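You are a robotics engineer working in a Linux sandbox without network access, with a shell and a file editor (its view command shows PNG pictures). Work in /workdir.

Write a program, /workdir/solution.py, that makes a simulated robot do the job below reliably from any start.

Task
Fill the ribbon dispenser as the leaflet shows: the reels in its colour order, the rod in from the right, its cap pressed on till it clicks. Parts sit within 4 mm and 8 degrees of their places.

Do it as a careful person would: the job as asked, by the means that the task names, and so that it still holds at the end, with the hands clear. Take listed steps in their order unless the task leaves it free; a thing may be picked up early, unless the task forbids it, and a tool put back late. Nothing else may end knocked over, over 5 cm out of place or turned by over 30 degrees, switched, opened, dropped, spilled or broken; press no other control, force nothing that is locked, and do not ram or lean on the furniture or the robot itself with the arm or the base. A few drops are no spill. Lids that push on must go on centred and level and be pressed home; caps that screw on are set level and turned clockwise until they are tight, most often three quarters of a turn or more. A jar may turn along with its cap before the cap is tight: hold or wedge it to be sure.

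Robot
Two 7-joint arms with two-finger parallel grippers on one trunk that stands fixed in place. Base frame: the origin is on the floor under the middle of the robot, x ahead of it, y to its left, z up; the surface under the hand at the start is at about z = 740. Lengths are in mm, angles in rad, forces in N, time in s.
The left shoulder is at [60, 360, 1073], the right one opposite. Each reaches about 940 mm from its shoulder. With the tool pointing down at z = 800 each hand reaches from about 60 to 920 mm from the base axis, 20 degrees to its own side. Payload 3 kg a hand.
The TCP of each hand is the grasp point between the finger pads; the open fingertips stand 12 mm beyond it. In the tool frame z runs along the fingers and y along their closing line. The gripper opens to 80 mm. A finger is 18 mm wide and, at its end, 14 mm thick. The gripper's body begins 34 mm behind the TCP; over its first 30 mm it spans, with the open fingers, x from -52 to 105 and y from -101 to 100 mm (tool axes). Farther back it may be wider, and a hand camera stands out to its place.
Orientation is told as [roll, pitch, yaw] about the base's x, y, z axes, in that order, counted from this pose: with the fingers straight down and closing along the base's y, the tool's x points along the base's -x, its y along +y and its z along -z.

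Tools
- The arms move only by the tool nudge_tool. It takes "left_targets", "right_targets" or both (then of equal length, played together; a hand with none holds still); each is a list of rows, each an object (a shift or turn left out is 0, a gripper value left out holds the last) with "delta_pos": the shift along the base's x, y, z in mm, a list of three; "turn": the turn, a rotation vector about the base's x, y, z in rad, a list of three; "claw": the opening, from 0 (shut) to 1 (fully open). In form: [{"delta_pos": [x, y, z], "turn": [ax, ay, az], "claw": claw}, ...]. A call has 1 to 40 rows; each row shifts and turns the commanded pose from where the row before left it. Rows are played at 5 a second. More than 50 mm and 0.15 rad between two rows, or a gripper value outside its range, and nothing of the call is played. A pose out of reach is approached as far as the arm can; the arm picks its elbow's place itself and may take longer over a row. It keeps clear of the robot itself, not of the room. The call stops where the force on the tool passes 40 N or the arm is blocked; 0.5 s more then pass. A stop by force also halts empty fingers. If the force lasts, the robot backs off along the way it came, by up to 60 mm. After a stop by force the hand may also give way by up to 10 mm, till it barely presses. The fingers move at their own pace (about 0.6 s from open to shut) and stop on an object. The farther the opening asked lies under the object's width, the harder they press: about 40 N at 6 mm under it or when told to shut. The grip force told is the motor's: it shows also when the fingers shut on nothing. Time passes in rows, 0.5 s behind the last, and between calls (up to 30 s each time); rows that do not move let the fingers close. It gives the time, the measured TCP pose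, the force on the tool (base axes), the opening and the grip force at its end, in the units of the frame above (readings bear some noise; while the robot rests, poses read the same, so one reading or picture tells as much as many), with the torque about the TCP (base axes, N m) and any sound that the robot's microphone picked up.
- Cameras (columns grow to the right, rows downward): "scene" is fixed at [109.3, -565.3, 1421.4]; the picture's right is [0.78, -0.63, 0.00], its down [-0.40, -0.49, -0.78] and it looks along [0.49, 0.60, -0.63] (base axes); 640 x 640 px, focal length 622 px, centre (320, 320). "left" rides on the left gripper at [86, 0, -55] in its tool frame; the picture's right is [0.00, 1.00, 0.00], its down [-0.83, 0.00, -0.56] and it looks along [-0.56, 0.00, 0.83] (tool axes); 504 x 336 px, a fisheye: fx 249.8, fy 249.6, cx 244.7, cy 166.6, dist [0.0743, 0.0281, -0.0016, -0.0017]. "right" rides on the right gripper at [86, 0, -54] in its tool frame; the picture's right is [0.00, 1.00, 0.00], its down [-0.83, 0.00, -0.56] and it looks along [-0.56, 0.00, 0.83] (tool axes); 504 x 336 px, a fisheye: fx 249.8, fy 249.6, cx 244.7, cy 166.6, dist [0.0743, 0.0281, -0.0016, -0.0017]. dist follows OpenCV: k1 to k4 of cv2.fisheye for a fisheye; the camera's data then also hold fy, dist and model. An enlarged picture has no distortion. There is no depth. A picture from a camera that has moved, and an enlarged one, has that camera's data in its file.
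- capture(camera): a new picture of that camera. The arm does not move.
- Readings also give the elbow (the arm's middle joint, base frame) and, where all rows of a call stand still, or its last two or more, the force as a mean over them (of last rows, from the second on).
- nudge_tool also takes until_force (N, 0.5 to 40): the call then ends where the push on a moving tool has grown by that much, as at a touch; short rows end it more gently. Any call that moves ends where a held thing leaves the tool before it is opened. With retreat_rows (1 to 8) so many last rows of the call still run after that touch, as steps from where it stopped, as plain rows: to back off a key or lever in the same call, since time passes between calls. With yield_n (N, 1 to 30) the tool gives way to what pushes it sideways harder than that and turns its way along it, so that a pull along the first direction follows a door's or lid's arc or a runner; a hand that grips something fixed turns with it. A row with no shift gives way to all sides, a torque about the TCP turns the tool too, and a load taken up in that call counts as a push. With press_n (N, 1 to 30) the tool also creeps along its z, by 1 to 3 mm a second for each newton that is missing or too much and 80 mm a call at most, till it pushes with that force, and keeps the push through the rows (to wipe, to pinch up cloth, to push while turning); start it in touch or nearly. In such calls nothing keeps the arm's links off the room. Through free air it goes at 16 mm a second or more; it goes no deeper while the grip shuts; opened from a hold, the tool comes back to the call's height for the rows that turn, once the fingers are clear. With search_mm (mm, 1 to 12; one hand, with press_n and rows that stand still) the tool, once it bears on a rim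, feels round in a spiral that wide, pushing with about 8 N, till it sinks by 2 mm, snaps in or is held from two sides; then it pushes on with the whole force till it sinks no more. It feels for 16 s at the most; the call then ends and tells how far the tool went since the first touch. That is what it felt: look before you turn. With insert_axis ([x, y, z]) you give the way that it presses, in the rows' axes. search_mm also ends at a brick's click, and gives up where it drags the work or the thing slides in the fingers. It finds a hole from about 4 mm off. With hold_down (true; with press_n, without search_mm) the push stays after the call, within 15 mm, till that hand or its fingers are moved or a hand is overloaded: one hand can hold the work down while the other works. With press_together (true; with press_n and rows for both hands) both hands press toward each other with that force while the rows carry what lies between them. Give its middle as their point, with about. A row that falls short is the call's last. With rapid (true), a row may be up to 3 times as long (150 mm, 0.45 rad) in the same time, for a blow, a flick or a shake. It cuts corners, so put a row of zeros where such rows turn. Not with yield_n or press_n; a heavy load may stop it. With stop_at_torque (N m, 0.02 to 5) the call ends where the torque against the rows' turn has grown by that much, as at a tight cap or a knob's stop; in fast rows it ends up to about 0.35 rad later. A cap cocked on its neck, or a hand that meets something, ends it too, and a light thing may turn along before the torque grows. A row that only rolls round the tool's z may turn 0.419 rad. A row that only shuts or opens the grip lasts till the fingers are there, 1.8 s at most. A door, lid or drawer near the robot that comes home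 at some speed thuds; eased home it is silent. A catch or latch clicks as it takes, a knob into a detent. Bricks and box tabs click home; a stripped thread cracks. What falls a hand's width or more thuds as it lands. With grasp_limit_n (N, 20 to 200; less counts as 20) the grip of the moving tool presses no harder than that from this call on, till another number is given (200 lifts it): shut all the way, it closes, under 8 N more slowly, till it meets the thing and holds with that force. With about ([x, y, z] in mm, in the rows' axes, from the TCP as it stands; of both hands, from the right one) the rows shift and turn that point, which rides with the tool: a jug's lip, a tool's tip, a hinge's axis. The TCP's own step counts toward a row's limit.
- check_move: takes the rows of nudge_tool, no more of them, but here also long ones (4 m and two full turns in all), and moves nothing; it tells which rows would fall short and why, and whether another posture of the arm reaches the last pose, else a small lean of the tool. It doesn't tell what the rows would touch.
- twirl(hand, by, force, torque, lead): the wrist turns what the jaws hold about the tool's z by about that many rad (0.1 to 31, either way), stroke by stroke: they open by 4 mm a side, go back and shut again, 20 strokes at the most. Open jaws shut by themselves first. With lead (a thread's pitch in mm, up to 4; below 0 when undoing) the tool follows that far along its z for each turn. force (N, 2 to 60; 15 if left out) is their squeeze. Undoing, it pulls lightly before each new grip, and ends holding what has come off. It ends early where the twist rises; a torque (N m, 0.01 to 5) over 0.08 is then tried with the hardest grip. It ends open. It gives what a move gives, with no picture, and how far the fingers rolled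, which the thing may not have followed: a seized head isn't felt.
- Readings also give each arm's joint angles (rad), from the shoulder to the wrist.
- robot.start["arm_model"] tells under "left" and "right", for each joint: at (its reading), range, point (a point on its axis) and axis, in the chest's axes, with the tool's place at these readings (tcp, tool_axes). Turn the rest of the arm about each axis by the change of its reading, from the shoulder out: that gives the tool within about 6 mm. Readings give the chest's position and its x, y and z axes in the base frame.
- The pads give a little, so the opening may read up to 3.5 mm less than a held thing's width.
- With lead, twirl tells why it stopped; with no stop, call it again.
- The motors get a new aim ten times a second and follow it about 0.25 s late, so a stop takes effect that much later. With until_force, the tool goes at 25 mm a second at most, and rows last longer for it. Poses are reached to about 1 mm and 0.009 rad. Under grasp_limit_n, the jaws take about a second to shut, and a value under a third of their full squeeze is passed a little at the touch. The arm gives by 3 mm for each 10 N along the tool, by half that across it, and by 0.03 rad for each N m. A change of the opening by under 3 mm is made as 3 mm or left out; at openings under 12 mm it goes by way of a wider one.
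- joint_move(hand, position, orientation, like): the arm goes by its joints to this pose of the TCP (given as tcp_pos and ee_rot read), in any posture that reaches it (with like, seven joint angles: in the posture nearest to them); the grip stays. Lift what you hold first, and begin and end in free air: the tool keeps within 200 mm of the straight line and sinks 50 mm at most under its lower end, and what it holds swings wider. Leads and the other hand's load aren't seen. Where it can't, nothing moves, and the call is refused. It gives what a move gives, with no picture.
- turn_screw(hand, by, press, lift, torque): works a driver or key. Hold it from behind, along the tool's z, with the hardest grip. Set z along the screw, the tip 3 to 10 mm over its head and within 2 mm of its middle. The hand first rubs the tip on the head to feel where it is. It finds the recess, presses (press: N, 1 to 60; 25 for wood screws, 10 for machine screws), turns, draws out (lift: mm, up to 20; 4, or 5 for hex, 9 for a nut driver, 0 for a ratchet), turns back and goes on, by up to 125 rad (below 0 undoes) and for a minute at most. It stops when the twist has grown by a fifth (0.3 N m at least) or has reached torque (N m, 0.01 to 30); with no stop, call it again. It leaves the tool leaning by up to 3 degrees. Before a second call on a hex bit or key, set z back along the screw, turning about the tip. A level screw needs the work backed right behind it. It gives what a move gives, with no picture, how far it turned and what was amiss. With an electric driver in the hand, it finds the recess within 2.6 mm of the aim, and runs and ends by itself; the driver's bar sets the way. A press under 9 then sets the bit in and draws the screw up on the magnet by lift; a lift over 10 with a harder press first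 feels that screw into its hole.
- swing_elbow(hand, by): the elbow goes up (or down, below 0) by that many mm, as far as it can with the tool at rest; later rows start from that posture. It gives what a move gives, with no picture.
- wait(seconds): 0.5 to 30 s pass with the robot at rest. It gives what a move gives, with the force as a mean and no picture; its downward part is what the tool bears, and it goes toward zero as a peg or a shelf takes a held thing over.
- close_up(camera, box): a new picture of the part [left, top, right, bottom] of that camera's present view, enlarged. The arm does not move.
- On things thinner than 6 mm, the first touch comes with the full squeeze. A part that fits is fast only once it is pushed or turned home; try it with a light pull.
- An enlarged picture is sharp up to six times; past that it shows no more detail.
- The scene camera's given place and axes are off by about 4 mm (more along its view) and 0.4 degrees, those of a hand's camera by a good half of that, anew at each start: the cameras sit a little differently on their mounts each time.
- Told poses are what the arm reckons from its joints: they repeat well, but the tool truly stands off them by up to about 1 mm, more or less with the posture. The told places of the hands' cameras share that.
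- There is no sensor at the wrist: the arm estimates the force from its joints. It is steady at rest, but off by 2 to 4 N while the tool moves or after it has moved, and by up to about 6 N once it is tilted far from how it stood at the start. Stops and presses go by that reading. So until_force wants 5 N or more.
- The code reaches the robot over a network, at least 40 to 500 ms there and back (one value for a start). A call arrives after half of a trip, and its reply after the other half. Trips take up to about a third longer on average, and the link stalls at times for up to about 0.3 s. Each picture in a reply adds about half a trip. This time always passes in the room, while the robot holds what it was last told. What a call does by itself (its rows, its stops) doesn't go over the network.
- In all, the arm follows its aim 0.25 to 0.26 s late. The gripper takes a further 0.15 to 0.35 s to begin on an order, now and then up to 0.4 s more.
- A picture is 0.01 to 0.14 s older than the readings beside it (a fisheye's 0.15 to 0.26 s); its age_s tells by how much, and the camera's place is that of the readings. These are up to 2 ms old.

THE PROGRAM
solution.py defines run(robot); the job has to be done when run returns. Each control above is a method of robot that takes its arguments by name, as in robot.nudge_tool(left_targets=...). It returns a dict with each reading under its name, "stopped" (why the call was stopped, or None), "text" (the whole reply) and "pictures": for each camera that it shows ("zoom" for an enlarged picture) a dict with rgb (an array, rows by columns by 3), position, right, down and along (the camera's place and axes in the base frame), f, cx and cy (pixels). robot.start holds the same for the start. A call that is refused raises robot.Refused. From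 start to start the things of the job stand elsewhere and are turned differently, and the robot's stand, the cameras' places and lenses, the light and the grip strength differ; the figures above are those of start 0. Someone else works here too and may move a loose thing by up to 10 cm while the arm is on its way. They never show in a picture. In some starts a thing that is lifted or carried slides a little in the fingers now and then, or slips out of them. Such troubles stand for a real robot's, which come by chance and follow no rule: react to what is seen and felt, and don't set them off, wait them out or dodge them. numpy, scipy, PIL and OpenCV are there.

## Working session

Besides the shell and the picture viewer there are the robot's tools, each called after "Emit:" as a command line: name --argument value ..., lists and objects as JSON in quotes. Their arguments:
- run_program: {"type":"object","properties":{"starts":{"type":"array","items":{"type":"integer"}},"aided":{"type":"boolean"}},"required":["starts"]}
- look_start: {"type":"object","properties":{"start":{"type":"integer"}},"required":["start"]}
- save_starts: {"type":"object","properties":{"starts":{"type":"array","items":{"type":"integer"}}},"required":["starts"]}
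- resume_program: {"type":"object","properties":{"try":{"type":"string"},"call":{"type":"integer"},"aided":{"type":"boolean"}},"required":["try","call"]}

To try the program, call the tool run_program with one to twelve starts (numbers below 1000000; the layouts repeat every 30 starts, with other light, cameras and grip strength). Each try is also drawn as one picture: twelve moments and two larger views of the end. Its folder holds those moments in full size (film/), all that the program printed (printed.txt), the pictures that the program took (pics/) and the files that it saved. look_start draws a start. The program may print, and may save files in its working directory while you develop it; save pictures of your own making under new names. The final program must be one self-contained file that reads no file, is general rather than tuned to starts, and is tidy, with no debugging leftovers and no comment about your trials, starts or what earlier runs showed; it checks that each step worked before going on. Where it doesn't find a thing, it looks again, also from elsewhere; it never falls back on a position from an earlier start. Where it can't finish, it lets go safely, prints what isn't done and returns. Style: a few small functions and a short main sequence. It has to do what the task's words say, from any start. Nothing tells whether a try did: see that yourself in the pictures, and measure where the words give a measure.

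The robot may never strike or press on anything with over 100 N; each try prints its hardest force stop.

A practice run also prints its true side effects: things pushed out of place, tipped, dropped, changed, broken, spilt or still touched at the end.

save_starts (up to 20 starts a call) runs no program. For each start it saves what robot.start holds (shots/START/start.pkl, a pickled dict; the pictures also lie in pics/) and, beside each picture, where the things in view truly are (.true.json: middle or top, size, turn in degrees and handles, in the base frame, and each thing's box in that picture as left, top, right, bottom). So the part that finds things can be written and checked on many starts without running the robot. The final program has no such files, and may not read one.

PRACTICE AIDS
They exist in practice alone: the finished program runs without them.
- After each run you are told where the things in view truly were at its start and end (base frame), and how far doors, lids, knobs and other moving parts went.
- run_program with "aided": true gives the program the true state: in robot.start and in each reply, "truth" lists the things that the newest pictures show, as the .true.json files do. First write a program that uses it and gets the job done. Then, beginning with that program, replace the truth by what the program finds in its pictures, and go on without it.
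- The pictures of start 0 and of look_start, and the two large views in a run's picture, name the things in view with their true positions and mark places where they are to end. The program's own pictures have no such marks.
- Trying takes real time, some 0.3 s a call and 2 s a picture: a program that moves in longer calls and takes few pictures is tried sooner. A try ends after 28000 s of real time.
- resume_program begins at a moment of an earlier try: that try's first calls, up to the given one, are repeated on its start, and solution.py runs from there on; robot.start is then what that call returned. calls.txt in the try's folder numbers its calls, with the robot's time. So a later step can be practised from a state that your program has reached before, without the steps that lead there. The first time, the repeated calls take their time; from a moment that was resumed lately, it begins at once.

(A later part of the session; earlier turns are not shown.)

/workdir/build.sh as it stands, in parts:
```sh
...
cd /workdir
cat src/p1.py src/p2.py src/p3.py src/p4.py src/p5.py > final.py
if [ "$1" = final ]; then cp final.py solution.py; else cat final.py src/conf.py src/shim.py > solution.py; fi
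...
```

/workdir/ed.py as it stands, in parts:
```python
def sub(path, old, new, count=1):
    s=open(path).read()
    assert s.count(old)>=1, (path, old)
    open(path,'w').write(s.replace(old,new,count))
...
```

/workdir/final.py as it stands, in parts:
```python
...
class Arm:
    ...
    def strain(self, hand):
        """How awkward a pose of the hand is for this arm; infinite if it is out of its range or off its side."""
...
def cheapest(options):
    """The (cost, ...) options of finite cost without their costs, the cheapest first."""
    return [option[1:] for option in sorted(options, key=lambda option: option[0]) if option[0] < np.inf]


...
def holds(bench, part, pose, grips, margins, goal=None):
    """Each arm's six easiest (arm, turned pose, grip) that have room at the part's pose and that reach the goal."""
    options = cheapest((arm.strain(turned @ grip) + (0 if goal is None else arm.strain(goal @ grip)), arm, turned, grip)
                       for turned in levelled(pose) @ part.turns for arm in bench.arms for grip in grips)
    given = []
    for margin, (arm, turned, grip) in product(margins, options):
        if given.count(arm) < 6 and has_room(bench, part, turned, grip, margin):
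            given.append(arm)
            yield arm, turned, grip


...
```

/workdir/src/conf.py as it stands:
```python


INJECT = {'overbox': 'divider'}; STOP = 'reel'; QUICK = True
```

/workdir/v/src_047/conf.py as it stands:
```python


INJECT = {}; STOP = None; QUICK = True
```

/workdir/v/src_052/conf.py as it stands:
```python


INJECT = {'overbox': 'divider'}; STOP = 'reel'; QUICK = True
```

Emit:
run_program --starts '[2,5,8,11,14,18,23,29]' --aided true

```text
start 2: the program ran to its end; ended at 2017 s after 819 calls; force stops 0; side effects: none; picture: runs/052_start2/film.png
truly, at the start (base frame, mm): divider middle [535.0, 305.0, 771.0], turned -90.0 degrees; divider middle [535.0, 263.0, 771.0], turned -90.0 degrees; divider middle [535.0, 221.0, 771.0], turned -90.0 degrees; divider middle [535.0, 179.0, 771.0], turned -90.0 degrees; ribbon reel middle [735.0, -245.0, 758.0], turned -90.0 degrees; ribbon reel middle [727.0, 281.0, 758.0], turned 73.0 degrees; ribbon reel middle [654.0, 373.0, 758.0], turned 113.0 degrees; ribbon reel middle [699.0, -160.0, 758.0], turned 178.0 degrees; ribbon reel middle [747.0, 369.0, 758.0], turned 18.0 degrees; wooden rod middle [535.0, -173.0, 764.0], turned -86.0 degrees; end cap middle [598.0, 140.0, 757.0], turned -74.0 degrees; ribbon dispenser board middle [620.0, 25.0, 752.0], turned -90.0 degrees; ribbon dispenser middle [660.0, 25.0, 775.0], turned -90.0 degrees
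truly, at the end (base frame, mm): divider middle [535.0, 305.0, 771.0], turned -90.0 degrees; divider middle [656.0, -11.0, 776.0], turned -128.0 degrees; divider middle [562.0, 39.0, 771.0], turned -91.0 degrees; divider middle [562.0, 100.0, 771.0], turned -91.0 degrees; ribbon reel middle [735.0, -245.0, 758.0], turned -90.0 degrees; ribbon reel middle [727.0, 281.0, 758.0], turned 73.0 degrees; ribbon reel middle [654.0, 373.0, 758.0], turned 113.0 degrees; ribbon reel middle [699.0, -160.0, 758.0], turned 178.0 degrees; ribbon reel middle [747.0, 369.0, 758.0], turned 18.0 degrees; wooden rod middle [535.0, -173.0, 764.0], turned -85.0 degrees; end cap middle [598.0, 140.0, 757.0], turned -74.0 degrees; ribbon dispenser middle [657.0, 24.0, 775.0], turned -91.0 degrees; ribbon dispenser board middle [620.0, 25.0, 752.0], turned -90.0 degrees; ribbon dispenser leaflet middle [915.0, 99.0, 873.0], turned -89.0 degrees
Mishap: the divider slipped from the fingers
Mishap: there is no way to take the divider
Mishap: there is no way to take the divider
Mishap: the right hand fell short
Mishap: the divider slipped from the fingers
Mishap: the divider slipped from the fingers
Mishap: the divider slipped from the fingers
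Mishap: the divider slipped from the fingers
Mishap: the divider slipped from the fingers
Mishap: there is no way to take the divider
Mishap: there is no way to take the divider
Mishap: there is no way to take the divider
Mishap: there is no way to take the divider
Mishap: there is no way to take the divider
Mishap: there is no way to take the divider
Mishap: there is no way to take the divider

start 5: the program ran to its end; ended at 1034 s after 473 calls; force stops 0; side effects: none; picture: runs/052_start5/film.png
truly, at the start (base frame, mm): divider middle [385.0, 355.0, 771.0], turned -90.0 degrees; divider middle [385.0, 313.0, 771.0], turned -90.0 degrees; divider middle [385.0, 271.0, 771.0], turned -90.0 degrees; divider middle [385.0, 229.0, 771.0], turned -90.0 degrees; ribbon reel middle [585.0, -195.0, 758.0], turned -90.0 degrees; ribbon reel middle [612.0, 143.0, 758.0], turned -179.0 degrees; ribbon reel middle [478.0, 224.0, 758.0], turned -121.0 degrees; ribbon reel middle [611.0, -119.0, 758.0], turned -95.0 degrees; ribbon reel middle [575.0, 345.0, 758.0], turned -90.0 degrees; wooden rod middle [385.0, -123.0, 764.0], turned -85.0 degrees; end cap middle [377.0, 7.0, 757.0], turned 145.0 degrees; ribbon dispenser middle [510.0, 75.0, 775.0], turned -90.0 degrees; ribbon dispenser board middle [470.0, 75.0, 752.0], turned -90.0 degrees; ribbon dispenser leaflet middle [785.0, 32.0, 873.0], turned -89.0 degrees
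truly, at the end (base frame, mm): divider middle [511.0, 37.0, 777.0], turned -90.0 degrees; divider middle [510.0, 64.0, 777.0], turned -90.0 degrees; divider middle [511.0, 92.0, 777.0], turned -90.0 degrees; divider middle [511.0, 119.0, 777.0], turned -91.0 degrees; ribbon reel middle [585.0, -195.0, 758.0], turned -90.0 degrees; ribbon reel middle [612.0, 143.0, 758.0], turned -179.0 degrees; ribbon reel middle [478.0, 224.0, 758.0], turned -121.0 degrees; ribbon reel middle [611.0, -119.0, 758.0], turned -95.0 degrees; ribbon reel middle [575.0, 345.0, 758.0], turned -90.0 degrees; wooden rod middle [385.0, -123.0, 764.0], turned -83.0 degrees; end cap middle [377.0, 7.0, 757.0], turned 145.0 degrees; ribbon dispenser middle [511.0, 78.0, 775.0], turned -90.0 degrees; ribbon dispenser board middle [470.0, 75.0, 752.0], turned -90.0 degrees; ribbon dispenser leaflet middle [785.0, 32.0, 873.0], turned -89.0 degrees
Mishap: the divider slipped from the fingers
Mishap: the divider slipped from the fingers
Mishap: the divider slipped from the fingers
Mishap: the divider slipped from the fingers

start 8: the program ran to its end; ended at 1335 s after 642 calls; force stops 0; side effects: none; picture: runs/052_start8/film.png
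truly, at the start (base frame, mm): divider middle [435.0, 155.0, 771.0], turned -90.0 degrees; divider middle [435.0, 113.0, 771.0], turned -90.0 degrees; divider middle [435.0, 71.0, 771.0], turned -90.0 degrees; divider middle [435.0, 29.0, 771.0], turned -90.0 degrees; ribbon reel middle [654.0, -369.0, 758.0], turned 94.0 degrees; ribbon reel middle [643.0, 57.0, 758.0], turned 74.0 degrees; ribbon reel middle [528.0, 155.0, 758.0], turned -25.0 degrees; ribbon reel middle [635.0, -295.0, 758.0], turned -90.0 degrees; ribbon reel middle [634.0, 187.0, 758.0], turned 82.0 degrees; wooden rod middle [435.0, -323.0, 764.0], turned -85.0 degrees; end cap middle [483.0, -6.0, 757.0], turned 82.0 degrees; ribbon dispenser middle [560.0, -125.0, 775.0], turned -90.0 degrees; ribbon dispenser leaflet middle [825.0, -172.0, 873.0], turned -96.0 degrees; ribbon dispenser board middle [520.0, -125.0, 752.0], turned -90.0 degrees
truly, at the end (base frame, mm): divider middle [471.0, -166.0, 780.0], turned -91.0 degrees; divider middle [562.0, -137.0, 777.0], turned 89.0 degrees; divider middle [562.0, -110.0, 777.0], turned -90.0 degrees; divider middle [562.0, -82.0, 777.0], turned -90.0 degrees; ribbon reel middle [654.0, -369.0, 758.0], turned 94.0 degrees; ribbon reel middle [643.0, 57.0, 758.0], turned 74.0 degrees; ribbon reel middle [528.0, 155.0, 758.0], turned -25.0 degrees; ribbon reel middle [635.0, -295.0, 758.0], turned -90.0 degrees; ribbon reel middle [634.0, 187.0, 758.0], turned 82.0 degrees; wooden rod middle [435.0, -323.0, 764.0], turned -84.0 degrees; end cap middle [483.0, -6.0, 757.0], turned 82.0 degrees; ribbon dispenser board middle [520.0, -125.0, 752.0], turned -90.0 degrees; ribbon dispenser middle [562.0, -124.0, 775.0], turned -90.0 degrees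; ribbon dispenser leaflet middle [825.0, -172.0, 873.0], turned -96.0 degrees
Mishap: the divider slipped from the fingers
Mishap: the divider slipped from the fingers
Mishap: the divider slipped from the fingers
Mishap: the divider slipped from the fingers
Mishap: the fingers missed the divider
Mishap: the fingers missed the divider
Mishap: the fingers missed the divider
Mishap: the fingers missed the divider
Mishap: the fingers missed the divider
Mishap: the fingers missed the divider
Mishap: the fingers missed the divider
Mishap: the fingers missed the divider

start 11: the program ran to its end; ended at 1367 s after 655 calls; force stops 0; side effects: none; picture: runs/052_start11/film.png
truly, at the start (base frame, mm): divider middle [435.0, 355.0, 771.0], turned -90.0 degrees; divider middle [435.0, 313.0, 771.0], turned -90.0 degrees; divider middle [435.0, 271.0, 771.0], turned -90.0 degrees; divider middle [435.0, 229.0, 771.0], turned -90.0 degrees; ribbon reel middle [612.0, -177.0, 758.0], turned -13.0 degrees; ribbon reel middle [588.0, 233.0, 758.0], turned 75.0 degrees; ribbon reel middle [554.0, 368.0, 758.0], turned -74.0 degrees; ribbon reel middle [627.0, -88.0, 758.0], turned 61.0 degrees; ribbon reel middle [642.0, 367.0, 758.0], turned 89.0 degrees; wooden rod middle [435.0, -123.0, 764.0], turned -86.0 degrees; end cap middle [437.0, 23.0, 757.0], turned -91.0 degrees; ribbon dispenser middle [560.0, 75.0, 775.0], turned -90.0 degrees; ribbon dispenser board middle [520.0, 75.0, 752.0], turned -90.0 degrees; ribbon dispenser leaflet middle [839.0, 64.0, 873.0], turned -88.0 degrees
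truly, at the end (base frame, mm): divider middle [561.0, 33.0, 777.0], turned 89.0 degrees; divider middle [561.0, 60.0, 777.0], turned -92.0 degrees; divider middle [562.0, 88.0, 777.0], turned -92.0 degrees; divider middle [562.0, 116.0, 777.0], turned -92.0 degrees; ribbon reel middle [612.0, -177.0, 758.0], turned -13.0 degrees; ribbon reel middle [588.0, 233.0, 758.0], turned 74.0 degrees; ribbon reel middle [554.0, 368.0, 758.0], turned -74.0 degrees; ribbon reel middle [627.0, -88.0, 758.0], turned 61.0 degrees; ribbon reel middle [642.0, 367.0, 758.0], turned 88.0 degrees; wooden rod middle [435.0, -123.0, 764.0], turned -84.0 degrees; end cap middle [437.0, 23.0, 757.0], turned -91.0 degrees; ribbon dispenser middle [561.0, 74.0, 775.0], turned -91.0 degrees; ribbon dispenser board middle [520.0, 75.0, 752.0], turned -90.0 degrees; ribbon dispenser leaflet middle [839.0, 64.0, 873.0], turned -88.0 degrees
Mishap: the divider slipped from the fingers
Mishap: the divider slipped from the fingers
Mishap: the divider slipped from the fingers
Mishap: the fingers missed the divider
Mishap: the divider has moved
Mishap: the divider slipped from the fingers

start 14: the program ran to its end; ended at 855 s after 413 calls; force stops 0; side effects: none; picture: runs/052_start14/film.png
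truly, at the start (base frame, mm): divider middle [385.0, 355.0, 771.0], turned -90.0 degrees; divider middle [385.0, 313.0, 771.0], turned -90.0 degrees; divider middle [385.0, 271.0, 771.0], turned -90.0 degrees; divider middle [385.0, 229.0, 771.0], turned -90.0 degrees; ribbon reel middle [585.0, -195.0, 758.0], turned -90.0 degrees; ribbon reel middle [580.0, 228.0, 758.0], turned 8.0 degrees; ribbon reel middle [470.0, 423.0, 758.0], turned 140.0 degrees; ribbon reel middle [557.0, -53.0, 758.0], turned 87.0 degrees; ribbon reel middle [604.0, 419.0, 758.0], turned -115.0 degrees; wooden rod middle [385.0, -123.0, 764.0], turned -86.0 degrees; end cap middle [364.0, 87.0, 757.0], turned -166.0 degrees; ribbon dispenser middle [510.0, 75.0, 775.0], turned -90.0 degrees; ribbon dispenser leaflet middle [776.0, 15.0, 873.0], turned -97.0 degrees; ribbon dispenser board middle [470.0, 75.0, 752.0], turned -90.0 degrees
truly, at the end (base frame, mm): divider middle [510.0, 34.0, 777.0], turned -90.0 degrees; divider middle [510.0, 62.0, 777.0], turned -90.0 degrees; divider middle [510.0, 89.0, 777.0], turned -90.0 degrees; divider middle [510.0, 117.0, 777.0], turned -90.0 degrees; ribbon reel middle [585.0, -195.0, 758.0], turned -90.0 degrees; ribbon reel middle [580.0, 228.0, 758.0], turned 8.0 degrees; ribbon reel middle [470.0, 423.0, 758.0], turned 140.0 degrees; ribbon reel middle [557.0, -53.0, 758.0], turned 87.0 degrees; ribbon reel middle [604.0, 419.0, 758.0], turned -115.0 degrees; wooden rod middle [385.0, -123.0, 764.0], turned -84.0 degrees; end cap middle [363.0, 87.0, 757.0], turned -166.0 degrees; ribbon dispenser middle [510.0, 75.0, 775.0], turned -90.0 degrees; ribbon dispenser board middle [470.0, 75.0, 752.0], turned -90.0 degrees; ribbon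 dispenser leaflet middle [776.0, 15.0, 873.0], turned -97.0 degrees
Mishap: the divider slipped from the fingers
Mishap: the divider slipped from the fingers
Mishap: the divider slipped from the fingers
Mishap: the divider slipped from the fingers

start 18: the program ran to its end; ended at 1072 s after 485 calls; force stops 0; side effects: none; picture: runs/052_start18/film.png
truly, at the start (base frame, mm): divider middle [385.0, 255.0, 771.0], turned -90.0 degrees; divider middle [385.0, 213.0, 771.0], turned -90.0 degrees; divider middle [385.0, 171.0, 771.0], turned -90.0 degrees; divider middle [385.0, 129.0, 771.0], turned -90.0 degrees; ribbon reel middle [572.0, -277.0, 758.0], turned -84.0 degrees; ribbon reel middle [579.0, 128.0, 758.0], turned 101.0 degrees; ribbon reel middle [485.0, 235.0, 758.0], turned -90.0 degrees; ribbon reel middle [537.0, -156.0, 758.0], turned -39.0 degrees; ribbon reel middle [600.0, 322.0, 758.0], turned -28.0 degrees; wooden rod middle [385.0, -223.0, 764.0], turned -86.0 degrees; end cap middle [397.0, 92.0, 757.0], turned 119.0 degrees; ribbon dispenser middle [510.0, -25.0, 775.0], turned -90.0 degrees; ribbon dispenser board middle [470.0, -25.0, 752.0], turned -90.0 degrees; ribbon dispenser leaflet middle [746.0, -13.0, 873.0], turned -92.0 degrees
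truly, at the end (base frame, mm): divider middle [385.0, 255.0, 771.0], turned -90.0 degrees; divider middle [504.0, -31.0, 783.0], turned -88.0 degrees; divider middle [509.0, -12.0, 778.0], turned -90.0 degrees; divider middle [500.0, 100.0, 771.0], turned -90.0 degrees; ribbon reel middle [572.0, -277.0, 758.0], turned -84.0 degrees; ribbon reel middle [579.0, 128.0, 758.0], turned 101.0 degrees; ribbon reel middle [485.0, 235.0, 758.0], turned -90.0 degrees; ribbon reel middle [537.0, -156.0, 758.0], turned -39.0 degrees; ribbon reel middle [600.0, 322.0, 758.0], turned -28.0 degrees; wooden rod middle [385.0, -223.0, 764.0], turned -85.0 degrees; end cap middle [397.0, 92.0, 757.0], turned 119.0 degrees; ribbon dispenser middle [509.0, -26.0, 775.0], turned -89.0 degrees; ribbon dispenser board middle [470.0, -25.0, 752.0], turned -90.0 degrees; ribbon dispenser leaflet middle [746.0, -13.0, 873.0], turned -92.0 degrees
Mishap: the divider slipped from the fingers
Mishap: the divider slipped from the fingers
Mishap: the divider slipped from the fingers
Mishap: there is no way to take the divider
Mishap: there is no way to take the divider
Mishap: there is no way to take the divider
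Mishap: there is no way to take the divider
Mishap: there is no way to take the divider
Mishap: there is no way to take the divider
Mishap: there is no way to take the divider
Mishap: there is no way to take the divider

start 23: the program ran to its end; ended at 1421 s after 619 calls; force stops 1, the hardest at 40 N; side effects: none; picture: runs/052_start23/film.png
truly, at the start (base frame, mm): divider middle [435.0, 255.0, 771.0], turned -90.0 degrees; divider middle [435.0, 213.0, 771.0], turned -90.0 degrees; divider middle [435.0, 171.0, 771.0], turned -90.0 degrees; divider middle [435.0, 129.0, 771.0], turned -90.0 degrees; ribbon reel middle [635.0, -295.0, 758.0], turned -90.0 degrees; ribbon reel middle [650.0, 119.0, 758.0], turned -30.0 degrees; ribbon reel middle [535.0, 279.0, 758.0], turned 170.0 degrees; ribbon reel middle [608.0, -168.0, 758.0], turned 145.0 degrees; ribbon reel middle [658.0, 304.0, 758.0], turned 36.0 degrees; wooden rod middle [435.0, -223.0, 764.0], turned -86.0 degrees; end cap middle [408.0, -30.0, 757.0], turned 150.0 degrees; ribbon dispenser middle [560.0, -25.0, 775.0], turned -90.0 degrees; ribbon dispenser board middle [520.0, -25.0, 752.0], turned -90.0 degrees; ribbon dispenser leaflet middle [830.0, -57.0, 873.0], turned -94.0 degrees
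truly, at the end (base frame, mm): divider middle [435.0, 255.0, 771.0], turned -90.0 degrees; divider middle [545.0, -8.0, 767.0], turned 180.0 degrees; divider middle [461.0, 20.0, 771.0], turned -90.0 degrees; divider middle [561.0, 100.0, 771.0], turned -90.0 degrees; ribbon reel middle [635.0, -295.0, 758.0], turned -90.0 degrees; ribbon reel middle [650.0, 119.0, 758.0], turned -30.0 degrees; ribbon reel middle [535.0, 279.0, 758.0], turned 170.0 degrees; ribbon reel middle [608.0, -168.0, 758.0], turned 145.0 degrees; ribbon reel middle [658.0, 304.0, 758.0], turned 36.0 degrees; wooden rod middle [435.0, -223.0, 764.0], turned -85.0 degrees; end cap middle [408.0, -30.0, 757.0], turned 150.0 degrees; ribbon dispenser middle [551.0, -1.0, 775.0], turned -90.0 degrees; ribbon dispenser board middle [520.0, -25.0, 752.0], turned -90.0 degrees; ribbon dispenser leaflet middle [830.0, -57.0, 873.0], turned -94.0 degrees
Mishap: the divider slipped from the fingers
Mishap: the divider slipped from the fingers
Mishap: the divider slipped from the fingers
Mishap: there is no way to take the divider
Mishap: there is no way to take the divider
Mishap: there is no way to take the divider
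Mishap: there is no way to take the divider
Mishap: there is no way to take the divider
Mishap: there is no way to take the divider
Mishap: there is no way to take the divider
Mishap: there is no way to take the divider

start 29: the program ran to its end; ended at 983 s after 493 calls; force stops 0; side effects: none; picture: runs/052_start29/film.png
truly, at the start (base frame, mm): divider middle [585.0, 305.0, 771.0], turned -90.0 degrees; divider middle [585.0, 263.0, 771.0], turned -90.0 degrees; divider middle [585.0, 221.0, 771.0], turned -90.0 degrees; divider middle [585.0, 179.0, 771.0], turned -90.0 degrees; ribbon reel middle [815.0, -235.0, 758.0], turned 73.0 degrees; ribbon reel middle [754.0, 204.0, 758.0], turned 50.0 degrees; ribbon reel middle [685.0, 285.0, 758.0], turned -90.0 degrees; ribbon reel middle [805.0, -86.0, 758.0], turned 162.0 degrees; ribbon reel middle [735.0, 386.0, 756.0], turned 125.0 degrees; wooden rod middle [585.0, -173.0, 764.0], turned -86.0 degrees; end cap middle [546.0, 8.0, 757.0], turned -107.0 degrees; ribbon dispenser board middle [670.0, 25.0, 752.0], turned -90.0 degrees; ribbon dispenser middle [710.0, 25.0, 775.0], turned -90.0 degrees
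truly, at the end (base frame, mm): divider middle [585.0, 306.0, 771.0], turned -90.0 degrees; divider middle [585.0, 264.0, 771.0], turned -90.0 degrees; divider middle [709.0, 40.0, 771.0], turned 180.0 degrees; divider middle [709.0, 68.0, 777.0], turned -90.0 degrees; ribbon reel middle [815.0, -234.0, 758.0], turned 73.0 degrees; ribbon reel middle [754.0, 205.0, 758.0], turned 50.0 degrees; ribbon reel middle [685.0, 286.0, 758.0], turned -90.0 degrees; ribbon reel middle [805.0, -85.0, 758.0], turned 162.0 degrees; ribbon reel middle [735.0, 386.0, 756.0], turned 126.0 degrees; wooden rod middle [585.0, -173.0, 764.0], turned -85.0 degrees; ribbon dispenser middle [709.0, 26.0, 775.0], turned -90.0 degrees; ribbon dispenser board middle [670.0, 26.0, 752.0], turned -90.0 degrees
Mishap: the divider slipped from the fingers
Mishap: the divider slipped from the fingers
Mishap: the divider has moved
Mishap: the divider has moved
```

```bash
cd /workdir && for s in 8 23 18 2 29; do echo "=== $s"; n=$(grep -n INJECT runs/052_start$s/log.txt | tail -1 | cut -d: -f1); tail -n +$n runs/052_start$s/log.txt | grep -E "INJECT|FALLEN|PLAN|MAKEROOM|SLIDE|PRINT|SEATED|took|passed its" | grep -v "no way" | cut -c1-160 | sed 's/  */ /g; s/ cpu[0-9]*//; s/ t[0-9]*\]/]/' | awk '!/MAKEROOM|SLIDE/{print;next}{print $1,$2}' | head -13; done
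```

```text
=== 8
[456] INJECT divider row 5 of 12 hand in box frame [-36.1 -42.2 108.8]
[458] PRINT Mishap: the divider slipped from the fingers
[490] FALLEN True [ -94. -43.9 37.5 -175.1 -87.1 -5. ] err [-1.6 -0.3 6. ] (y-91.0 t90)
[491] PLAN divider right hand [ 480.1 -166.4 823.3 -0.6 12.1 0. ] to [ 485.3 -169.3 818.4 -60.6 12.1 0. ] regrasp w 4
[503] PRINT Mishap: the fingers missed the divider
[511] PLAN divider right hand [ 475.9 -166.6 833.7 -0.2 10. 0. ] to [ 484.6 -168.1 819.5 -60.2 10. 0. ] regrasp w 4
[524] PRINT Mishap: the fingers missed the divider
[532] PLAN divider right hand [ 478.5 -166.4 830.9 -0.3 11.6 0. ] to [ 485.2 -169. 818.6 -60.3 11.6 0. ] regrasp w 4
[543] PRINT Mishap: the fingers missed the divider
[551] PLAN divider right hand [ 478.8 -166.3 830. -0.6 11.8 0. ] to [ 485.2 -169.2 818.5 -60.6 11.8 0. ] regrasp w 4
[562] PRINT Mishap: the fingers missed the divider
[570] PLAN divider right hand [ 478.2 -166.6 830.8 -0.4 11.6 0. ] to [ 485.1 -169. 818.6 -60.4 11.6 0. ] regrasp w 4
[578] PRINT Mishap: the fingers missed the divider
=== 23
[319] INJECT divider row 7 of 12 hand in box frame [-10. -13.4 108.4]
[321] PRINT Mishap: the divider slipped from the fingers
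[350] FALLEN True [ -6. -24.8 19.6 36.8 15.8 101.9] err [-0.8 -0.3 1.3] (y180.0 t101)
[350] MAKEROOM
[360] took divider gap 3.6 [559.3 -10.1 798.1 -0.2 0.1 -0. ]
[393] FALLEN True [ -5.4 -25.1 19.1 36.8 15.6 101.3] err [-0.7 0.5 0.4] (y180.0 t101)
[393] MAKEROOM
[405] took divider gap 3.6 [559.8 15.8 800.1 0.1 -0.9 0.4]
[440] FALLEN True [ -5.9 -25. 19.7 37.3 16.1 101.2] err [-0.6 -0.7 1.3] (y180.0 t101)
[440] SLIDE
[473] FALLEN True [ -4.6 -20.8 19. 37.7 15.5 100.8] err [-1.3 -0.4 0.3] (y180.0 t101)
[473] SLIDE
[508] FALLEN True [ -4.7 -16.3 19.8 -147. -16.4 -99.8] err [ 0. -0.5 1.2] (y180.0 t100)
=== 18
[230] INJECT divider row 7 of 12 hand in box frame [-11.2 -13.7 108.5]
[232] PRINT Mishap: the divider slipped from the fingers
[261] FALLEN True [ -6.5 -5.9 35. -21.6 24.9 -45. ] err [-0.3 -1.8 0.7] (y-88.0 t50)
[261] MAKEROOM
[276] took divider gap 3.6 [508.9 15.7 798.8 0.7 -0. -0.1]
[311] FALLEN True [ -6.5 -5.9 35.1 -21.5 25.2 -45. ] err [-0.4 -1.2 0.8] (y-88.0 t50)
[311] MAKEROOM
[340] FALLEN True [ -5.8 -6.1 35.4 158.1 -24.9 44.9] err [-0.4 -1.2 0.5] (y-88.0 t50)
[340] MAKEROOM
[369] FALLEN True [ -5.4 -6.2 35.7 158. -24.9 44.9] err [-0.2 -1.1 0.6] (y-88.0 t50)
[369] MAKEROOM
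[398] FALLEN True [ -5.6 -6.4 35.2 -21.7 24.9 -44.9] err [-0.4 -1.3 0.1] (y-88.0 t50)
[398] MAKEROOM
=== 2
[503] INJECT divider row 6 of 12 hand in box frame [-21.1 -13.6 109.4]
[505] PRINT Mishap: the divider slipped from the fingers
[534] FALLEN True [ 2.9 -14.5 39. 145.2 -89.5 35.4] err [-0.1 0.2 1.2] (y-90.0 t90)
[556] FALLEN True [ 2.2 -14.8 38.9 -135. -89.5 -45. ] err [-0.1 0.3 0.6] (y-90.0 t90)
[559] PLAN divider left hand [654.6 10.4 822.6 -1. -0.3 0. ] to [576.9 25.5 816.1 -61. -0.3 0. ] regrasp w 4
[569] took divider gap 3.0 [653.7 10.7 822.3 -0.6 -0.5 0.2]
[571] PRINT Mishap: the divider slipped from the fingers
[601] FALLEN True [ -6.8 -36.3 29.8 -72.3 -24.1 53.3] err [-2. 1.7 0.2] (y-134.0 t122)
[601] MAKEROOM
[616] took divider gap 3.7 [656.9 39.1 798.6 -1. -0.1 -0.1]
[652] FALLEN True [ -5.1 -37.6 30.2 -72.8 -24.6 -125.5] err [-0.3 0.7 0.5] (y-133.0 t122)
[652] MAKEROOM
[662] took divider gap 3.5 [656.4 66.6 800.1 -0.8 1.9 0.2]
=== 29
[188] INJECT divider row 6 of 12 hand in box frame [-24.4 14.4 108.7]
[190] PRINT Mishap: the divider slipped from the fingers
[226] FALLEN True [ -6.4 18.4 42.9 -61.6 27.8 119.7] err [-5.6 5.7 20.5] (y180.0 t90)
[229] PLAN divider left hand [688.1 67.7 811.5 -76.1 1.1 26. ] to [573.3 77.8 791.1 -16.1 1.1 26. ] regrasp w 47
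[236] PRINT Mishap: the divider has moved
[273] FALLEN True [ -8.3 14.7 37.9 -64.8 29.9 130.8] err [-8.3 1.7 15.3] (y180.0 t90)
[276] PLAN divider left hand [686. 63.8 806.7 -84.2 5.9 34.8] to [597.9 105.3 795. 5.8 5.9 34.8] regrasp w 47
[281] PRINT Mishap: the divider has moved
[321] FALLEN False [ 0.3 14.5 44.2 117.5 -34.9 -129. ] err [ 0.3 1.4 21.7] (y180.0 t90)
```

```bash
cd /workdir && cat > e53.py <<'E'
from ed import sub
sub('src/p5.py','''    """Each arm's six easiest (arm, turned pose, grip) that have room at the part's pose and that reach the goal."""
    options = cheapest((arm.strain(turned @ grip) + (0 if goal is None else arm.strain(goal @ grip)), arm, turned, grip)
''','''    """Each arm's six easiest and deepest (arm, turned pose, grip) that have room and that reach the goal."""
    options = cheapest((arm.strain(turned @ grip) + (0 if goal is None else arm.strain(goal @ grip))
                        + norm(grip[:3, 3]) / 10, arm, turned, grip)
''')
E
python3 e53.py; printf "\n\nINJECT = {'overbox': 'reel'}; STOP = 'rod'; QUICK = True\n" > src/conf.py; ./build.sh; awk 'length>120' final.py
```

```text
1302 final.py
```

Emit:
run_program --starts '[1,8,15,16,19,24]' --aided true

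```text
start 1: the program ran to its end; ended at 1178 s after 555 calls; force stops 0; side effects: none; picture: runs/053_start1/film.png
truly, at the start (base frame, mm): divider middle [485.0, 355.0, 771.0], turned -90.0 degrees; divider middle [485.0, 313.0, 771.0], turned -90.0 degrees; divider middle [485.0, 271.0, 771.0], turned -90.0 degrees; divider middle [485.0, 229.0, 771.0], turned -90.0 degrees; ribbon reel middle [646.0, -183.0, 758.0], turned 111.0 degrees; ribbon reel middle [681.0, 266.0, 758.0], turned -109.0 degrees; ribbon reel middle [549.0, 420.0, 758.0], turned 140.0 degrees; ribbon reel middle [642.0, -84.0, 758.0], turned 57.0 degrees; ribbon reel middle [682.0, 358.0, 758.0], turned -151.0 degrees; wooden rod middle [485.0, -123.0, 764.0], turned -87.0 degrees; end cap middle [466.0, 96.0, 757.0], turned -112.0 degrees; ribbon dispenser middle [610.0, 75.0, 775.0], turned -90.0 degrees; ribbon dispenser board middle [570.0, 75.0, 752.0], turned -90.0 degrees; ribbon dispenser leaflet middle [890.0, 29.0, 873.0], turned -95.0 degrees
truly, at the end (base frame, mm): divider middle [611.0, 35.0, 777.0], turned -90.0 degrees; divider middle [611.0, 62.0, 777.0], turned -90.0 degrees; divider middle [612.0, 90.0, 777.0], turned -90.0 degrees; divider middle [611.0, 117.0, 777.0], turned -90.0 degrees; ribbon reel middle [610.0, 130.0, 782.0], turned 0.0 degrees; ribbon reel middle [611.0, 104.0, 782.0], turned -180.0 degrees; ribbon reel middle [612.0, 75.0, 782.0], turned 0.0 degrees; ribbon reel middle [612.0, 48.0, 782.0], turned 180.0 degrees; ribbon reel middle [682.0, 358.0, 758.0], turned -151.0 degrees; wooden rod middle [485.0, -123.0, 764.0], turned -86.0 degrees; end cap middle [458.0, 96.0, 757.0], turned -110.0 degrees;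 envelope pack middle [1070.0, 565.0, 750.0], turned -83.0 degrees
Mishap: the red reel slipped from the fingers
Mishap: the yellow reel slipped from the fingers
Mishap: the green reel slipped from the fingers
Mishap: the blue reel slipped from the fingers

start 8: the program ran to its end; ended at 1165 s after 580 calls; force stops 0; side effects: none; picture: runs/053_start8/film.png
truly, at the start (base frame, mm): divider middle [435.0, 155.0, 771.0], turned -90.0 degrees; divider middle [435.0, 113.0, 771.0], turned -90.0 degrees; divider middle [435.0, 71.0, 771.0], turned -90.0 degrees; divider middle [435.0, 29.0, 771.0], turned -90.0 degrees; ribbon reel middle [654.0, -369.0, 758.0], turned 94.0 degrees; ribbon reel middle [643.0, 57.0, 758.0], turned 74.0 degrees; ribbon reel middle [528.0, 155.0, 758.0], turned -25.0 degrees; ribbon reel middle [635.0, -295.0, 758.0], turned -90.0 degrees; ribbon reel middle [634.0, 187.0, 758.0], turned 82.0 degrees; wooden rod middle [435.0, -323.0, 764.0], turned -85.0 degrees; end cap middle [483.0, -6.0, 757.0], turned 82.0 degrees; ribbon dispenser middle [560.0, -125.0, 775.0], turned -90.0 degrees; ribbon dispenser leaflet middle [825.0, -172.0, 873.0], turned -96.0 degrees; ribbon dispenser board middle [520.0, -125.0, 752.0], turned -90.0 degrees
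truly, at the end (base frame, mm): divider middle [562.0, -166.0, 777.0], turned -90.0 degrees; divider middle [562.0, -139.0, 777.0], turned -90.0 degrees; divider middle [561.0, -111.0, 777.0], turned -89.0 degrees; divider middle [561.0, -84.0, 777.0], turned -89.0 degrees; ribbon reel middle [561.0, -69.0, 782.0], turned -180.0 degrees; ribbon reel middle [560.0, -98.0, 782.0], turned 0.0 degrees; ribbon reel middle [562.0, -125.0, 782.0], turned 1.0 degrees; ribbon reel middle [563.0, -153.0, 782.0], turned 0.0 degrees; ribbon reel middle [634.0, 187.0, 758.0], turned 82.0 degrees; wooden rod middle [435.0, -323.0, 764.0], turned -85.0 degrees; end cap middle [483.0, -6.0, 757.0], turned 82.0 degrees; envelope pack middle [1020.0, 365.0, 750.0], turned -83.0 degrees
Mishap: the red reel slipped from the fingers
Mishap: the yellow reel slipped from the fingers
Mishap: the green reel slipped from the fingers
Mishap: the blue reel slipped from the fingers

start 15: the program ran to its end; ended at 1118 s after 551 calls; force stops 0; side effects: none; picture: runs/053_start15/film.png
truly, at the start (base frame, mm): divider middle [435.0, 205.0, 771.0], turned -90.0 degrees; divider middle [435.0, 163.0, 771.0], turned -90.0 degrees; divider middle [435.0, 121.0, 771.0], turned -90.0 degrees; divider middle [435.0, 79.0, 771.0], turned -90.0 degrees; ribbon reel middle [742.0, -304.0, 750.0], turned 119.0 degrees; ribbon reel middle [625.0, 95.0, 758.0], turned -90.0 degrees; ribbon reel middle [544.0, 193.0, 758.0], turned 73.0 degrees; ribbon reel middle [597.0, -232.0, 758.0], turned 116.0 degrees; ribbon reel middle [632.0, 248.0, 758.0], turned -96.0 degrees; wooden rod middle [435.0, -273.0, 764.0], turned -87.0 degrees; end cap middle [423.0, -23.0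, 757.0], turned -166.0 degrees; ribbon dispenser middle [560.0, -75.0, 775.0], turned -90.0 degrees; ribbon dispenser board middle [520.0, -75.0, 752.0], turned -90.0 degrees; ribbon dispenser leaflet middle [835.0, -13.0, 873.0], turned -88.0 degrees
truly, at the end (base frame, mm): divider middle [560.0, -117.0, 777.0], turned -90.0 degrees; divider middle [561.0, -89.0, 777.0], turned -90.0 degrees; divider middle [560.0, -62.0, 777.0], turned -90.0 degrees; divider middle [561.0, -34.0, 777.0], turned -90.0 degrees; ribbon reel middle [562.0, -21.0, 782.0], turned 0.0 degrees; ribbon reel middle [562.0, -47.0, 782.0], turned 0.0 degrees; ribbon reel middle [561.0, -75.0, 782.0], turned 0.0 degrees; ribbon reel middle [632.0, 248.0, 758.0], turned -96.0 degrees; wooden rod middle [435.0, -273.0, 764.0], turned -86.0 degrees; end cap middle [423.0, -23.0, 757.0], turned -166.0 degrees; ribbon dispenser leaflet middle [835.0, -13.0, 873.0], turned -88.0 degrees; envelope pack middle [1020.0, 415.0, 750.0], turned -83.0 degrees
Mishap: the red reel slipped from the fingers
Mishap: the yellow reel slipped from the fingers
Mishap: the green reel slipped from the fingers
Mishap: the blue reel slipped from the fingers

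start 16: the program ran to its end; ended at 1931 s after 792 calls; force stops 0; side effects: none; picture: runs/053_start16/film.png
truly, at the start (base frame, mm): divider middle [585.0, 205.0, 771.0], turned -90.0 degrees; divider middle [585.0, 163.0, 771.0], turned -90.0 degrees; divider middle [585.0, 121.0, 771.0], turned -90.0 degrees; divider middle [585.0, 79.0, 771.0], turned -90.0 degrees; ribbon reel middle [785.0, -345.0, 758.0], turned -90.0 degrees; ribbon reel middle [802.0, 72.0, 758.0], turned -172.0 degrees; ribbon reel middle [703.0, 203.0, 758.0], turned 151.0 degrees; ribbon reel middle [738.0, -227.0, 758.0], turned -154.0 degrees; ribbon reel middle [827.0, 207.0, 756.0], turned 38.0 degrees; wooden rod middle [585.0, -273.0, 764.0], turned -85.0 degrees; end cap middle [603.0, -121.0, 757.0], turned 4.0 degrees; ribbon dispenser middle [710.0, -75.0, 775.0], turned -90.0 degrees; ribbon dispenser board middle [670.0, -75.0, 752.0], turned -90.0 degrees
truly, at the end (base frame, mm): divider middle [714.0, -128.0, 777.0], turned -94.0 degrees; divider middle [716.0, -101.0, 777.0], turned -94.0 degrees; divider middle [718.0, -73.0, 777.0], turned -94.0 degrees; divider middle [720.0, -45.0, 777.0], turned -94.0 degrees; ribbon reel middle [721.0, -33.0, 782.0], turned 176.0 degrees; ribbon reel middle [720.0, -61.0, 782.0], turned -4.0 degrees; ribbon reel middle [715.0, -86.0, 782.0], turned -4.0 degrees; ribbon reel middle [713.0, -113.0, 782.0], turned -4.0 degrees; ribbon reel middle [714.0, -142.0, 782.0], turned 176.0 degrees; wooden rod middle [585.0, -273.0, 764.0], turned -86.0 degrees; end cap middle [603.0, -121.0, 757.0], turned 4.0 degrees; ribbon dispenser middle [717.0, -87.0, 775.0], turned -94.0 degrees; ribbon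 dispenser board middle [670.0, -75.0, 752.0], turned -90.0 degrees; ribbon dispenser leaflet middle [973.0, -125.0, 873.0], turned -86.0 degrees
Mishap: the divider slipped from the fingers
Mishap: there is no way to take the divider
Mishap: the fingers missed the divider
Mishap: there is no way to take the divider
Mishap: the divider slipped from the fingers
Mishap: the red reel slipped from the fingers
Mishap: the yellow reel slipped from the fingers
Mishap: the green reel slipped from the fingers
Mishap: the blue reel slipped from the fingers
Mishap: the pink reel slipped from the fingers

start 19: the program ran to its end; ended at 1126 s after 573 calls; force stops 0; side effects: none; picture: runs/053_start19/film.png
truly, at the start (base frame, mm): divider middle [535.0, 305.0, 771.0], turned -90.0 degrees; divider middle [535.0, 263.0, 771.0], turned -90.0 degrees; divider middle [535.0, 221.0, 771.0], turned -90.0 degrees; divider middle [535.0, 179.0, 771.0], turned -90.0 degrees; ribbon reel middle [735.0, -245.0, 758.0], turned -90.0 degrees; ribbon reel middle [711.0, 232.0, 758.0], turned -108.0 degrees; ribbon reel middle [595.0, 379.0, 757.0], turned -103.0 degrees; ribbon reel middle [697.0, -123.0, 758.0], turned 47.0 degrees; ribbon reel middle [706.0, 367.0, 758.0], turned -85.0 degrees; wooden rod middle [535.0, -173.0, 764.0], turned -87.0 degrees; end cap middle [548.0, 94.0, 757.0], turned -131.0 degrees; ribbon dispenser board middle [620.0, 25.0, 752.0], turned -90.0 degrees; ribbon dispenser middle [660.0, 25.0, 775.0], turned -90.0 degrees
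truly, at the end (base frame, mm): divider middle [659.0, -16.0, 777.0], turned -90.0 degrees; divider middle [659.0, 11.0, 777.0], turned -90.0 degrees; divider middle [659.0, 39.0, 777.0], turned -90.0 degrees; divider middle [659.0, 66.0, 777.0], turned -90.0 degrees; ribbon reel middle [657.0, 80.0, 782.0], turned -180.0 degrees; ribbon reel middle [659.0, 54.0, 782.0], turned 0.0 degrees; ribbon reel middle [660.0, 25.0, 782.0], turned 180.0 degrees; ribbon reel middle [659.0, -2.0, 782.0], turned 0.0 degrees; ribbon reel middle [660.0, -29.0, 782.0], turned 0.0 degrees; wooden rod middle [535.0, -173.0, 764.0], turned -87.0 degrees; end cap middle [548.0, 94.0, 757.0], turned -132.0 degrees; ribbon dispenser middle [659.0, 25.0, 775.0], turned -90.0 degrees; ribbon dispenser board middle [620.0, 25.0, 752.0], turned -90.0 degrees; ribbon dispenser leaflet middle [913.0, 58.0, 873.0], turned -97.0 degrees
Mishap: the red reel slipped from the fingers
Mishap: the yellow reel slipped from the fingers
Mishap: the green reel slipped from the fingers
Mishap: the blue reel slipped from the fingers
Mishap: the pink reel slipped from the fingers

start 24: the program ran to its end; ended at 1661 s after 755 calls; force stops 0; side effects: none; picture: runs/053_start24/film.png
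truly, at the start (base frame, mm): divider middle [485.0, 205.0, 771.0], turned -90.0 degrees; divider middle [485.0, 163.0, 771.0], turned -90.0 degrees; divider middle [485.0, 121.0, 771.0], turned -90.0 degrees; divider middle [485.0, 79.0, 771.0], turned -90.0 degrees; ribbon reel middle [657.0, -340.0, 758.0], turned -180.0 degrees; ribbon reel middle [686.0, 71.0, 758.0], turned 75.0 degrees; ribbon reel middle [589.0, 227.0, 758.0], turned 67.0 degrees; ribbon reel middle [664.0, -216.0, 758.0], turned 160.0 degrees; ribbon reel middle [713.0, 241.0, 758.0], turned 87.0 degrees; wooden rod middle [485.0, -273.0, 764.0], turned -86.0 degrees; end cap middle [455.0, 36.0, 757.0], turned 116.0 degrees; ribbon dispenser middle [610.0, -75.0, 775.0], turned -90.0 degrees; ribbon dispenser board middle [570.0, -75.0, 752.0], turned -90.0 degrees; ribbon dispenser leaflet middle [863.0, -156.0, 873.0], turned -91.0 degrees
truly, at the end (base frame, mm): divider middle [612.0, -116.0, 777.0], turned 89.0 degrees; divider middle [612.0, -89.0, 777.0], turned -91.0 degrees; divider middle [612.0, -62.0, 777.0], turned -90.0 degrees; divider middle [613.0, -34.0, 777.0], turned -90.0 degrees; ribbon reel middle [611.0, -21.0, 782.0], turned 0.0 degrees; ribbon reel middle [611.0, -49.0, 782.0], turned 180.0 degrees; ribbon reel middle [613.0, -77.0, 782.0], turned 179.0 degrees; ribbon reel middle [610.0, -102.0, 782.0], turned 179.0 degrees; ribbon reel middle [613.0, -129.0, 782.0], turned 178.0 degrees; wooden rod middle [485.0, -273.0, 764.0], turned -86.0 degrees; end cap middle [455.0, 36.0, 757.0], turned 116.0 degrees; ribbon dispenser middle [612.0, -75.0, 775.0], turned -90.0 degrees; ribbon dispenser board middle [570.0, -75.0, 752.0], turned -90.0 degrees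; ribbon dispenser leaflet middle [863.0, -156.0, 873.0], turned -91.0 degrees
Mishap: the divider slipped from the fingers
Mishap: the divider slipped from the fingers
Mishap: the red reel slipped from the fingers
Mishap: the yellow reel slipped from the fingers
Mishap: the fingers met something on the way to the green reel
Mishap: the green reel slipped from the fingers
Mishap: the blue reel slipped from the fingers
Mishap: the pink reel slipped from the fingers
Mishap: the pink reel slipped from the fingers
```

```bash
cd /workdir && for s in 1 8 15; do echo "=== $s"; tail -n 9 runs/053_start$s/log.txt | cut -c1-200 | sed 's/  */ /g; s/ cpu[0-9]*//'; done; for s in 16 24; do echo "== $s"; grep -E "FALLEN|MAKEROOM|SLIDE|PRINT|PLAN" runs/053_start$s/log.txt | grep -A9 -m1 "divider slipped" | cut -c1-150 | sed 's/  */ /g; s/ cpu[0-9]*//'; done
```

```text
=== 1
[508 t1104] untwist left [0.058, 0.264, 0.084, 1.857, -0.023, 1.018, 0.155] [-0.147, -0.159, -0.096, 2.393, -0.019, 0.902, -0.234] None
[516 t1116] untwist right [0.017, 0.255, 0.007, 1.866, -0.002, 1.025, 0.019] [0.044, -0.194, 0.033, 2.429, 0.005, 0.906, 0.075] None
[528 t1136] untwist left [0.485, 0.188, 0.307, 1.972, -0.066, 0.991, 0.829] [-0.058, -0.157, -0.185, 2.388, -0.038, 0.911, -0.215] None
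[533 t1145] untwist right [0.223, 0.387, 0.164, 1.681, -0.073, 1.079, 0.407] [0.037, -0.195, 0.04, 2.431, 0.007, 0.904, 0.072] None
[541 t1158] untwist left [0.017, 0.267, 0.129, 1.854, -0.04, 1.023, 0.166] [-0.19, -0.157, -0.054, 2.391, -0.01, 0.906, -0.234] None
[549 t1170] untwist right [0.009, 0.257, 0.019, 1.864, -0.009, 1.021, 0.033] [0.033, -0.195, 0.042, 2.431, 0.007, 0.906, 0.072] None
[555 t1177] MISHAP in locate the blue reel cannot be found
[555 t1177] MISHAP in fit the blue reel cannot be found
[555 t1177] END real 1013
=== 8
[533 t1099] untwist left [0.293, 0.307, 0.194, 1.798, -0.072, 1.044, 0.517] [0.113, -0.176, 0.066, 2.41, 0.012, 0.908, 0.173] None
[541 t1109] untwist right [-0.152, 0.199, -0.171, 1.951, 0.035, 0.991, -0.34] [-0.157, -0.119, -0.182, 2.347, -0.031, 0.906, -0.319] None
[550 t1120] untwist left [0.068, 0.113, 0.047, 2.063, 0.0, 0.965, 0.117] [0.099, -0.178, 0.079, 2.412, 0.023, 0.904, 0.166] None
[561 t1138] untwist right [0.37, -0.023, 0.403, 2.234, 0.014, 0.935, 0.757] [-0.15, -0.117, -0.19, 2.342, -0.023, 0.913, -0.328] None
[566 t1146] untwist left [0.271, 0.311, 0.216, 1.798, -0.077, 1.044, 0.518] [0.094, -0.175, 0.086, 2.407, 0.021, 0.911, 0.164] None
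[574 t1157] untwist right [-0.105, 0.202, -0.22, 1.95, 0.047, 0.995, -0.349] [-0.108, -0.119, -0.23, 2.346, -0.038, 0.909, -0.316] None
[580 t1165] MISHAP in locate the blue reel cannot be found
[580 t1165] MISHAP in fit the blue reel cannot be found
[580 t1165] END real 1003
=== 15
[504 t1051] untwist left [0.243, 0.244, 0.164, 1.883, -0.045, 1.023, 0.428] [0.065, -0.194, 0.014, 2.429, 0.0, 0.904, 0.075] None
[512 t1062] untwist right [-0.124, 0.154, -0.112, 2.009, 0.019, 0.983, -0.25] [-0.127, -0.155, -0.117, 2.386, -0.024, 0.911, -0.234] None
[527 t1084] untwist left [0.435, -0.141, 0.253, 2.365, 0.045, 0.915, 0.661] [0.068, -0.194, 0.009, 2.428, 0.005, 0.909, 0.077] None
[532 t1092] untwist right [0.066, 0.124, 0.086, 2.047, -0.012, 0.972, 0.161] [-0.133, -0.152, -0.112, 2.382, -0.021, 0.915, -0.234] None
[537 t1100] untwist left [0.236, 0.241, 0.171, 1.892, -0.052, 1.011, 0.428] [0.059, -0.195, 0.017, 2.431, 0.005, 0.901, 0.077] None
[545 t1111] untwist right [-0.12, 0.152, -0.119, 2.012, 0.016, 0.977, -0.241] [-0.122, -0.157, -0.122, 2.391, -0.024, 0.904, -0.225] None
[551 t1118] MISHAP in locate the blue reel cannot be found
[551 t1118] MISHAP in fit the blue reel cannot be found
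[551 t1118] END real 997
== 16
[125 t246] PRINT Mishap: the divider slipped from the fingers
[151 t295] FALLEN True [ -0.6 50.7 33.1 -90.1 56.7 -88.8] err [ 0.6 0. -0. ] (y-90.0 t90)
[151 t295] SLIDE [ -0.6 50.7 33.1 -90.1 56.7 -88.8]
[157 t351] PRINT Mishap: there is no way to take the divider
[183 t400] FALLEN True [ 0.2 52.1 34.6 -90.9 57. -89.6] err [ 0.5 -0.4 0.7] (y-90.0 t90)
[184 t400] PLAN divider right hand [711.8 -19.6 814.6 88.5 3. -0.2] to [628.2 -74.7 808. -61.5 3. -0.2] regrasp w 47
[193 t449] PRINT Mishap: the fingers missed the divider
[226 t509] FALLEN True [-0.1 32.1 7.8 90.3 0.3 89.4] err [ 1.1 -0.4 0.1] (y97.0 t90)
[226 t509] SLIDE [-0.1 32.1 7.8 90.3 0.3 89.4]
[232 t558] PRINT Mishap: there is no way to take the divider
== 24
[185 t328] PRINT Mishap: the divider slipped from the fingers
[217 t413] FALLEN True [-116.2 174.7 14.9 -179.8 -0.2 -90. ] err [ 0.1 -0.5 1.5] (y-142.0 t90)
[218 t413] PLAN divider left hand [496.1 95.5 777. 90.6 -28. 0. ] to [ 473.2 -31.7 774.5 -120. 62. 0. ] regrasp w 64
[229 t450] PRINT Mishap: the divider slipped from the fingers
[261 t535] FALLEN True [-138.8 97. 14.1 -156.5 -0.1 61.1] err [ 0. -1.5 1.8] (y113.0 t61)
[264 t540] PLAN divider right hand [475.6 17. 776. -66.1 0.9 -0.1] to [ 531.7 -386.8 774.5 -30. 62. 0. ] regrasp w 64
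[282 t577] PLAN divider right hand [ 520.1 -380.2 791.7 60. 0.1 -0. ] to [ 613.3 -116.8 797.6 0.4 -0. 0. ] final w 4
[304 t620] PLAN red reel right hand [ 655.9 -339.6 764.9 0.3 -28. 0. ] to [ 565.6 -343.2 777.1 -30. 62. 0. ] regrasp w 56
[325 t663] PLAN red reel right hand [ 560.5 -340.2 804.6 60.2 -0. 0. ] to [612.1 -19.6 810.1 -0.4 -0. 0. ] final w 20
[337 t694] PRINT Mishap: the red reel slipped from the fingers
```

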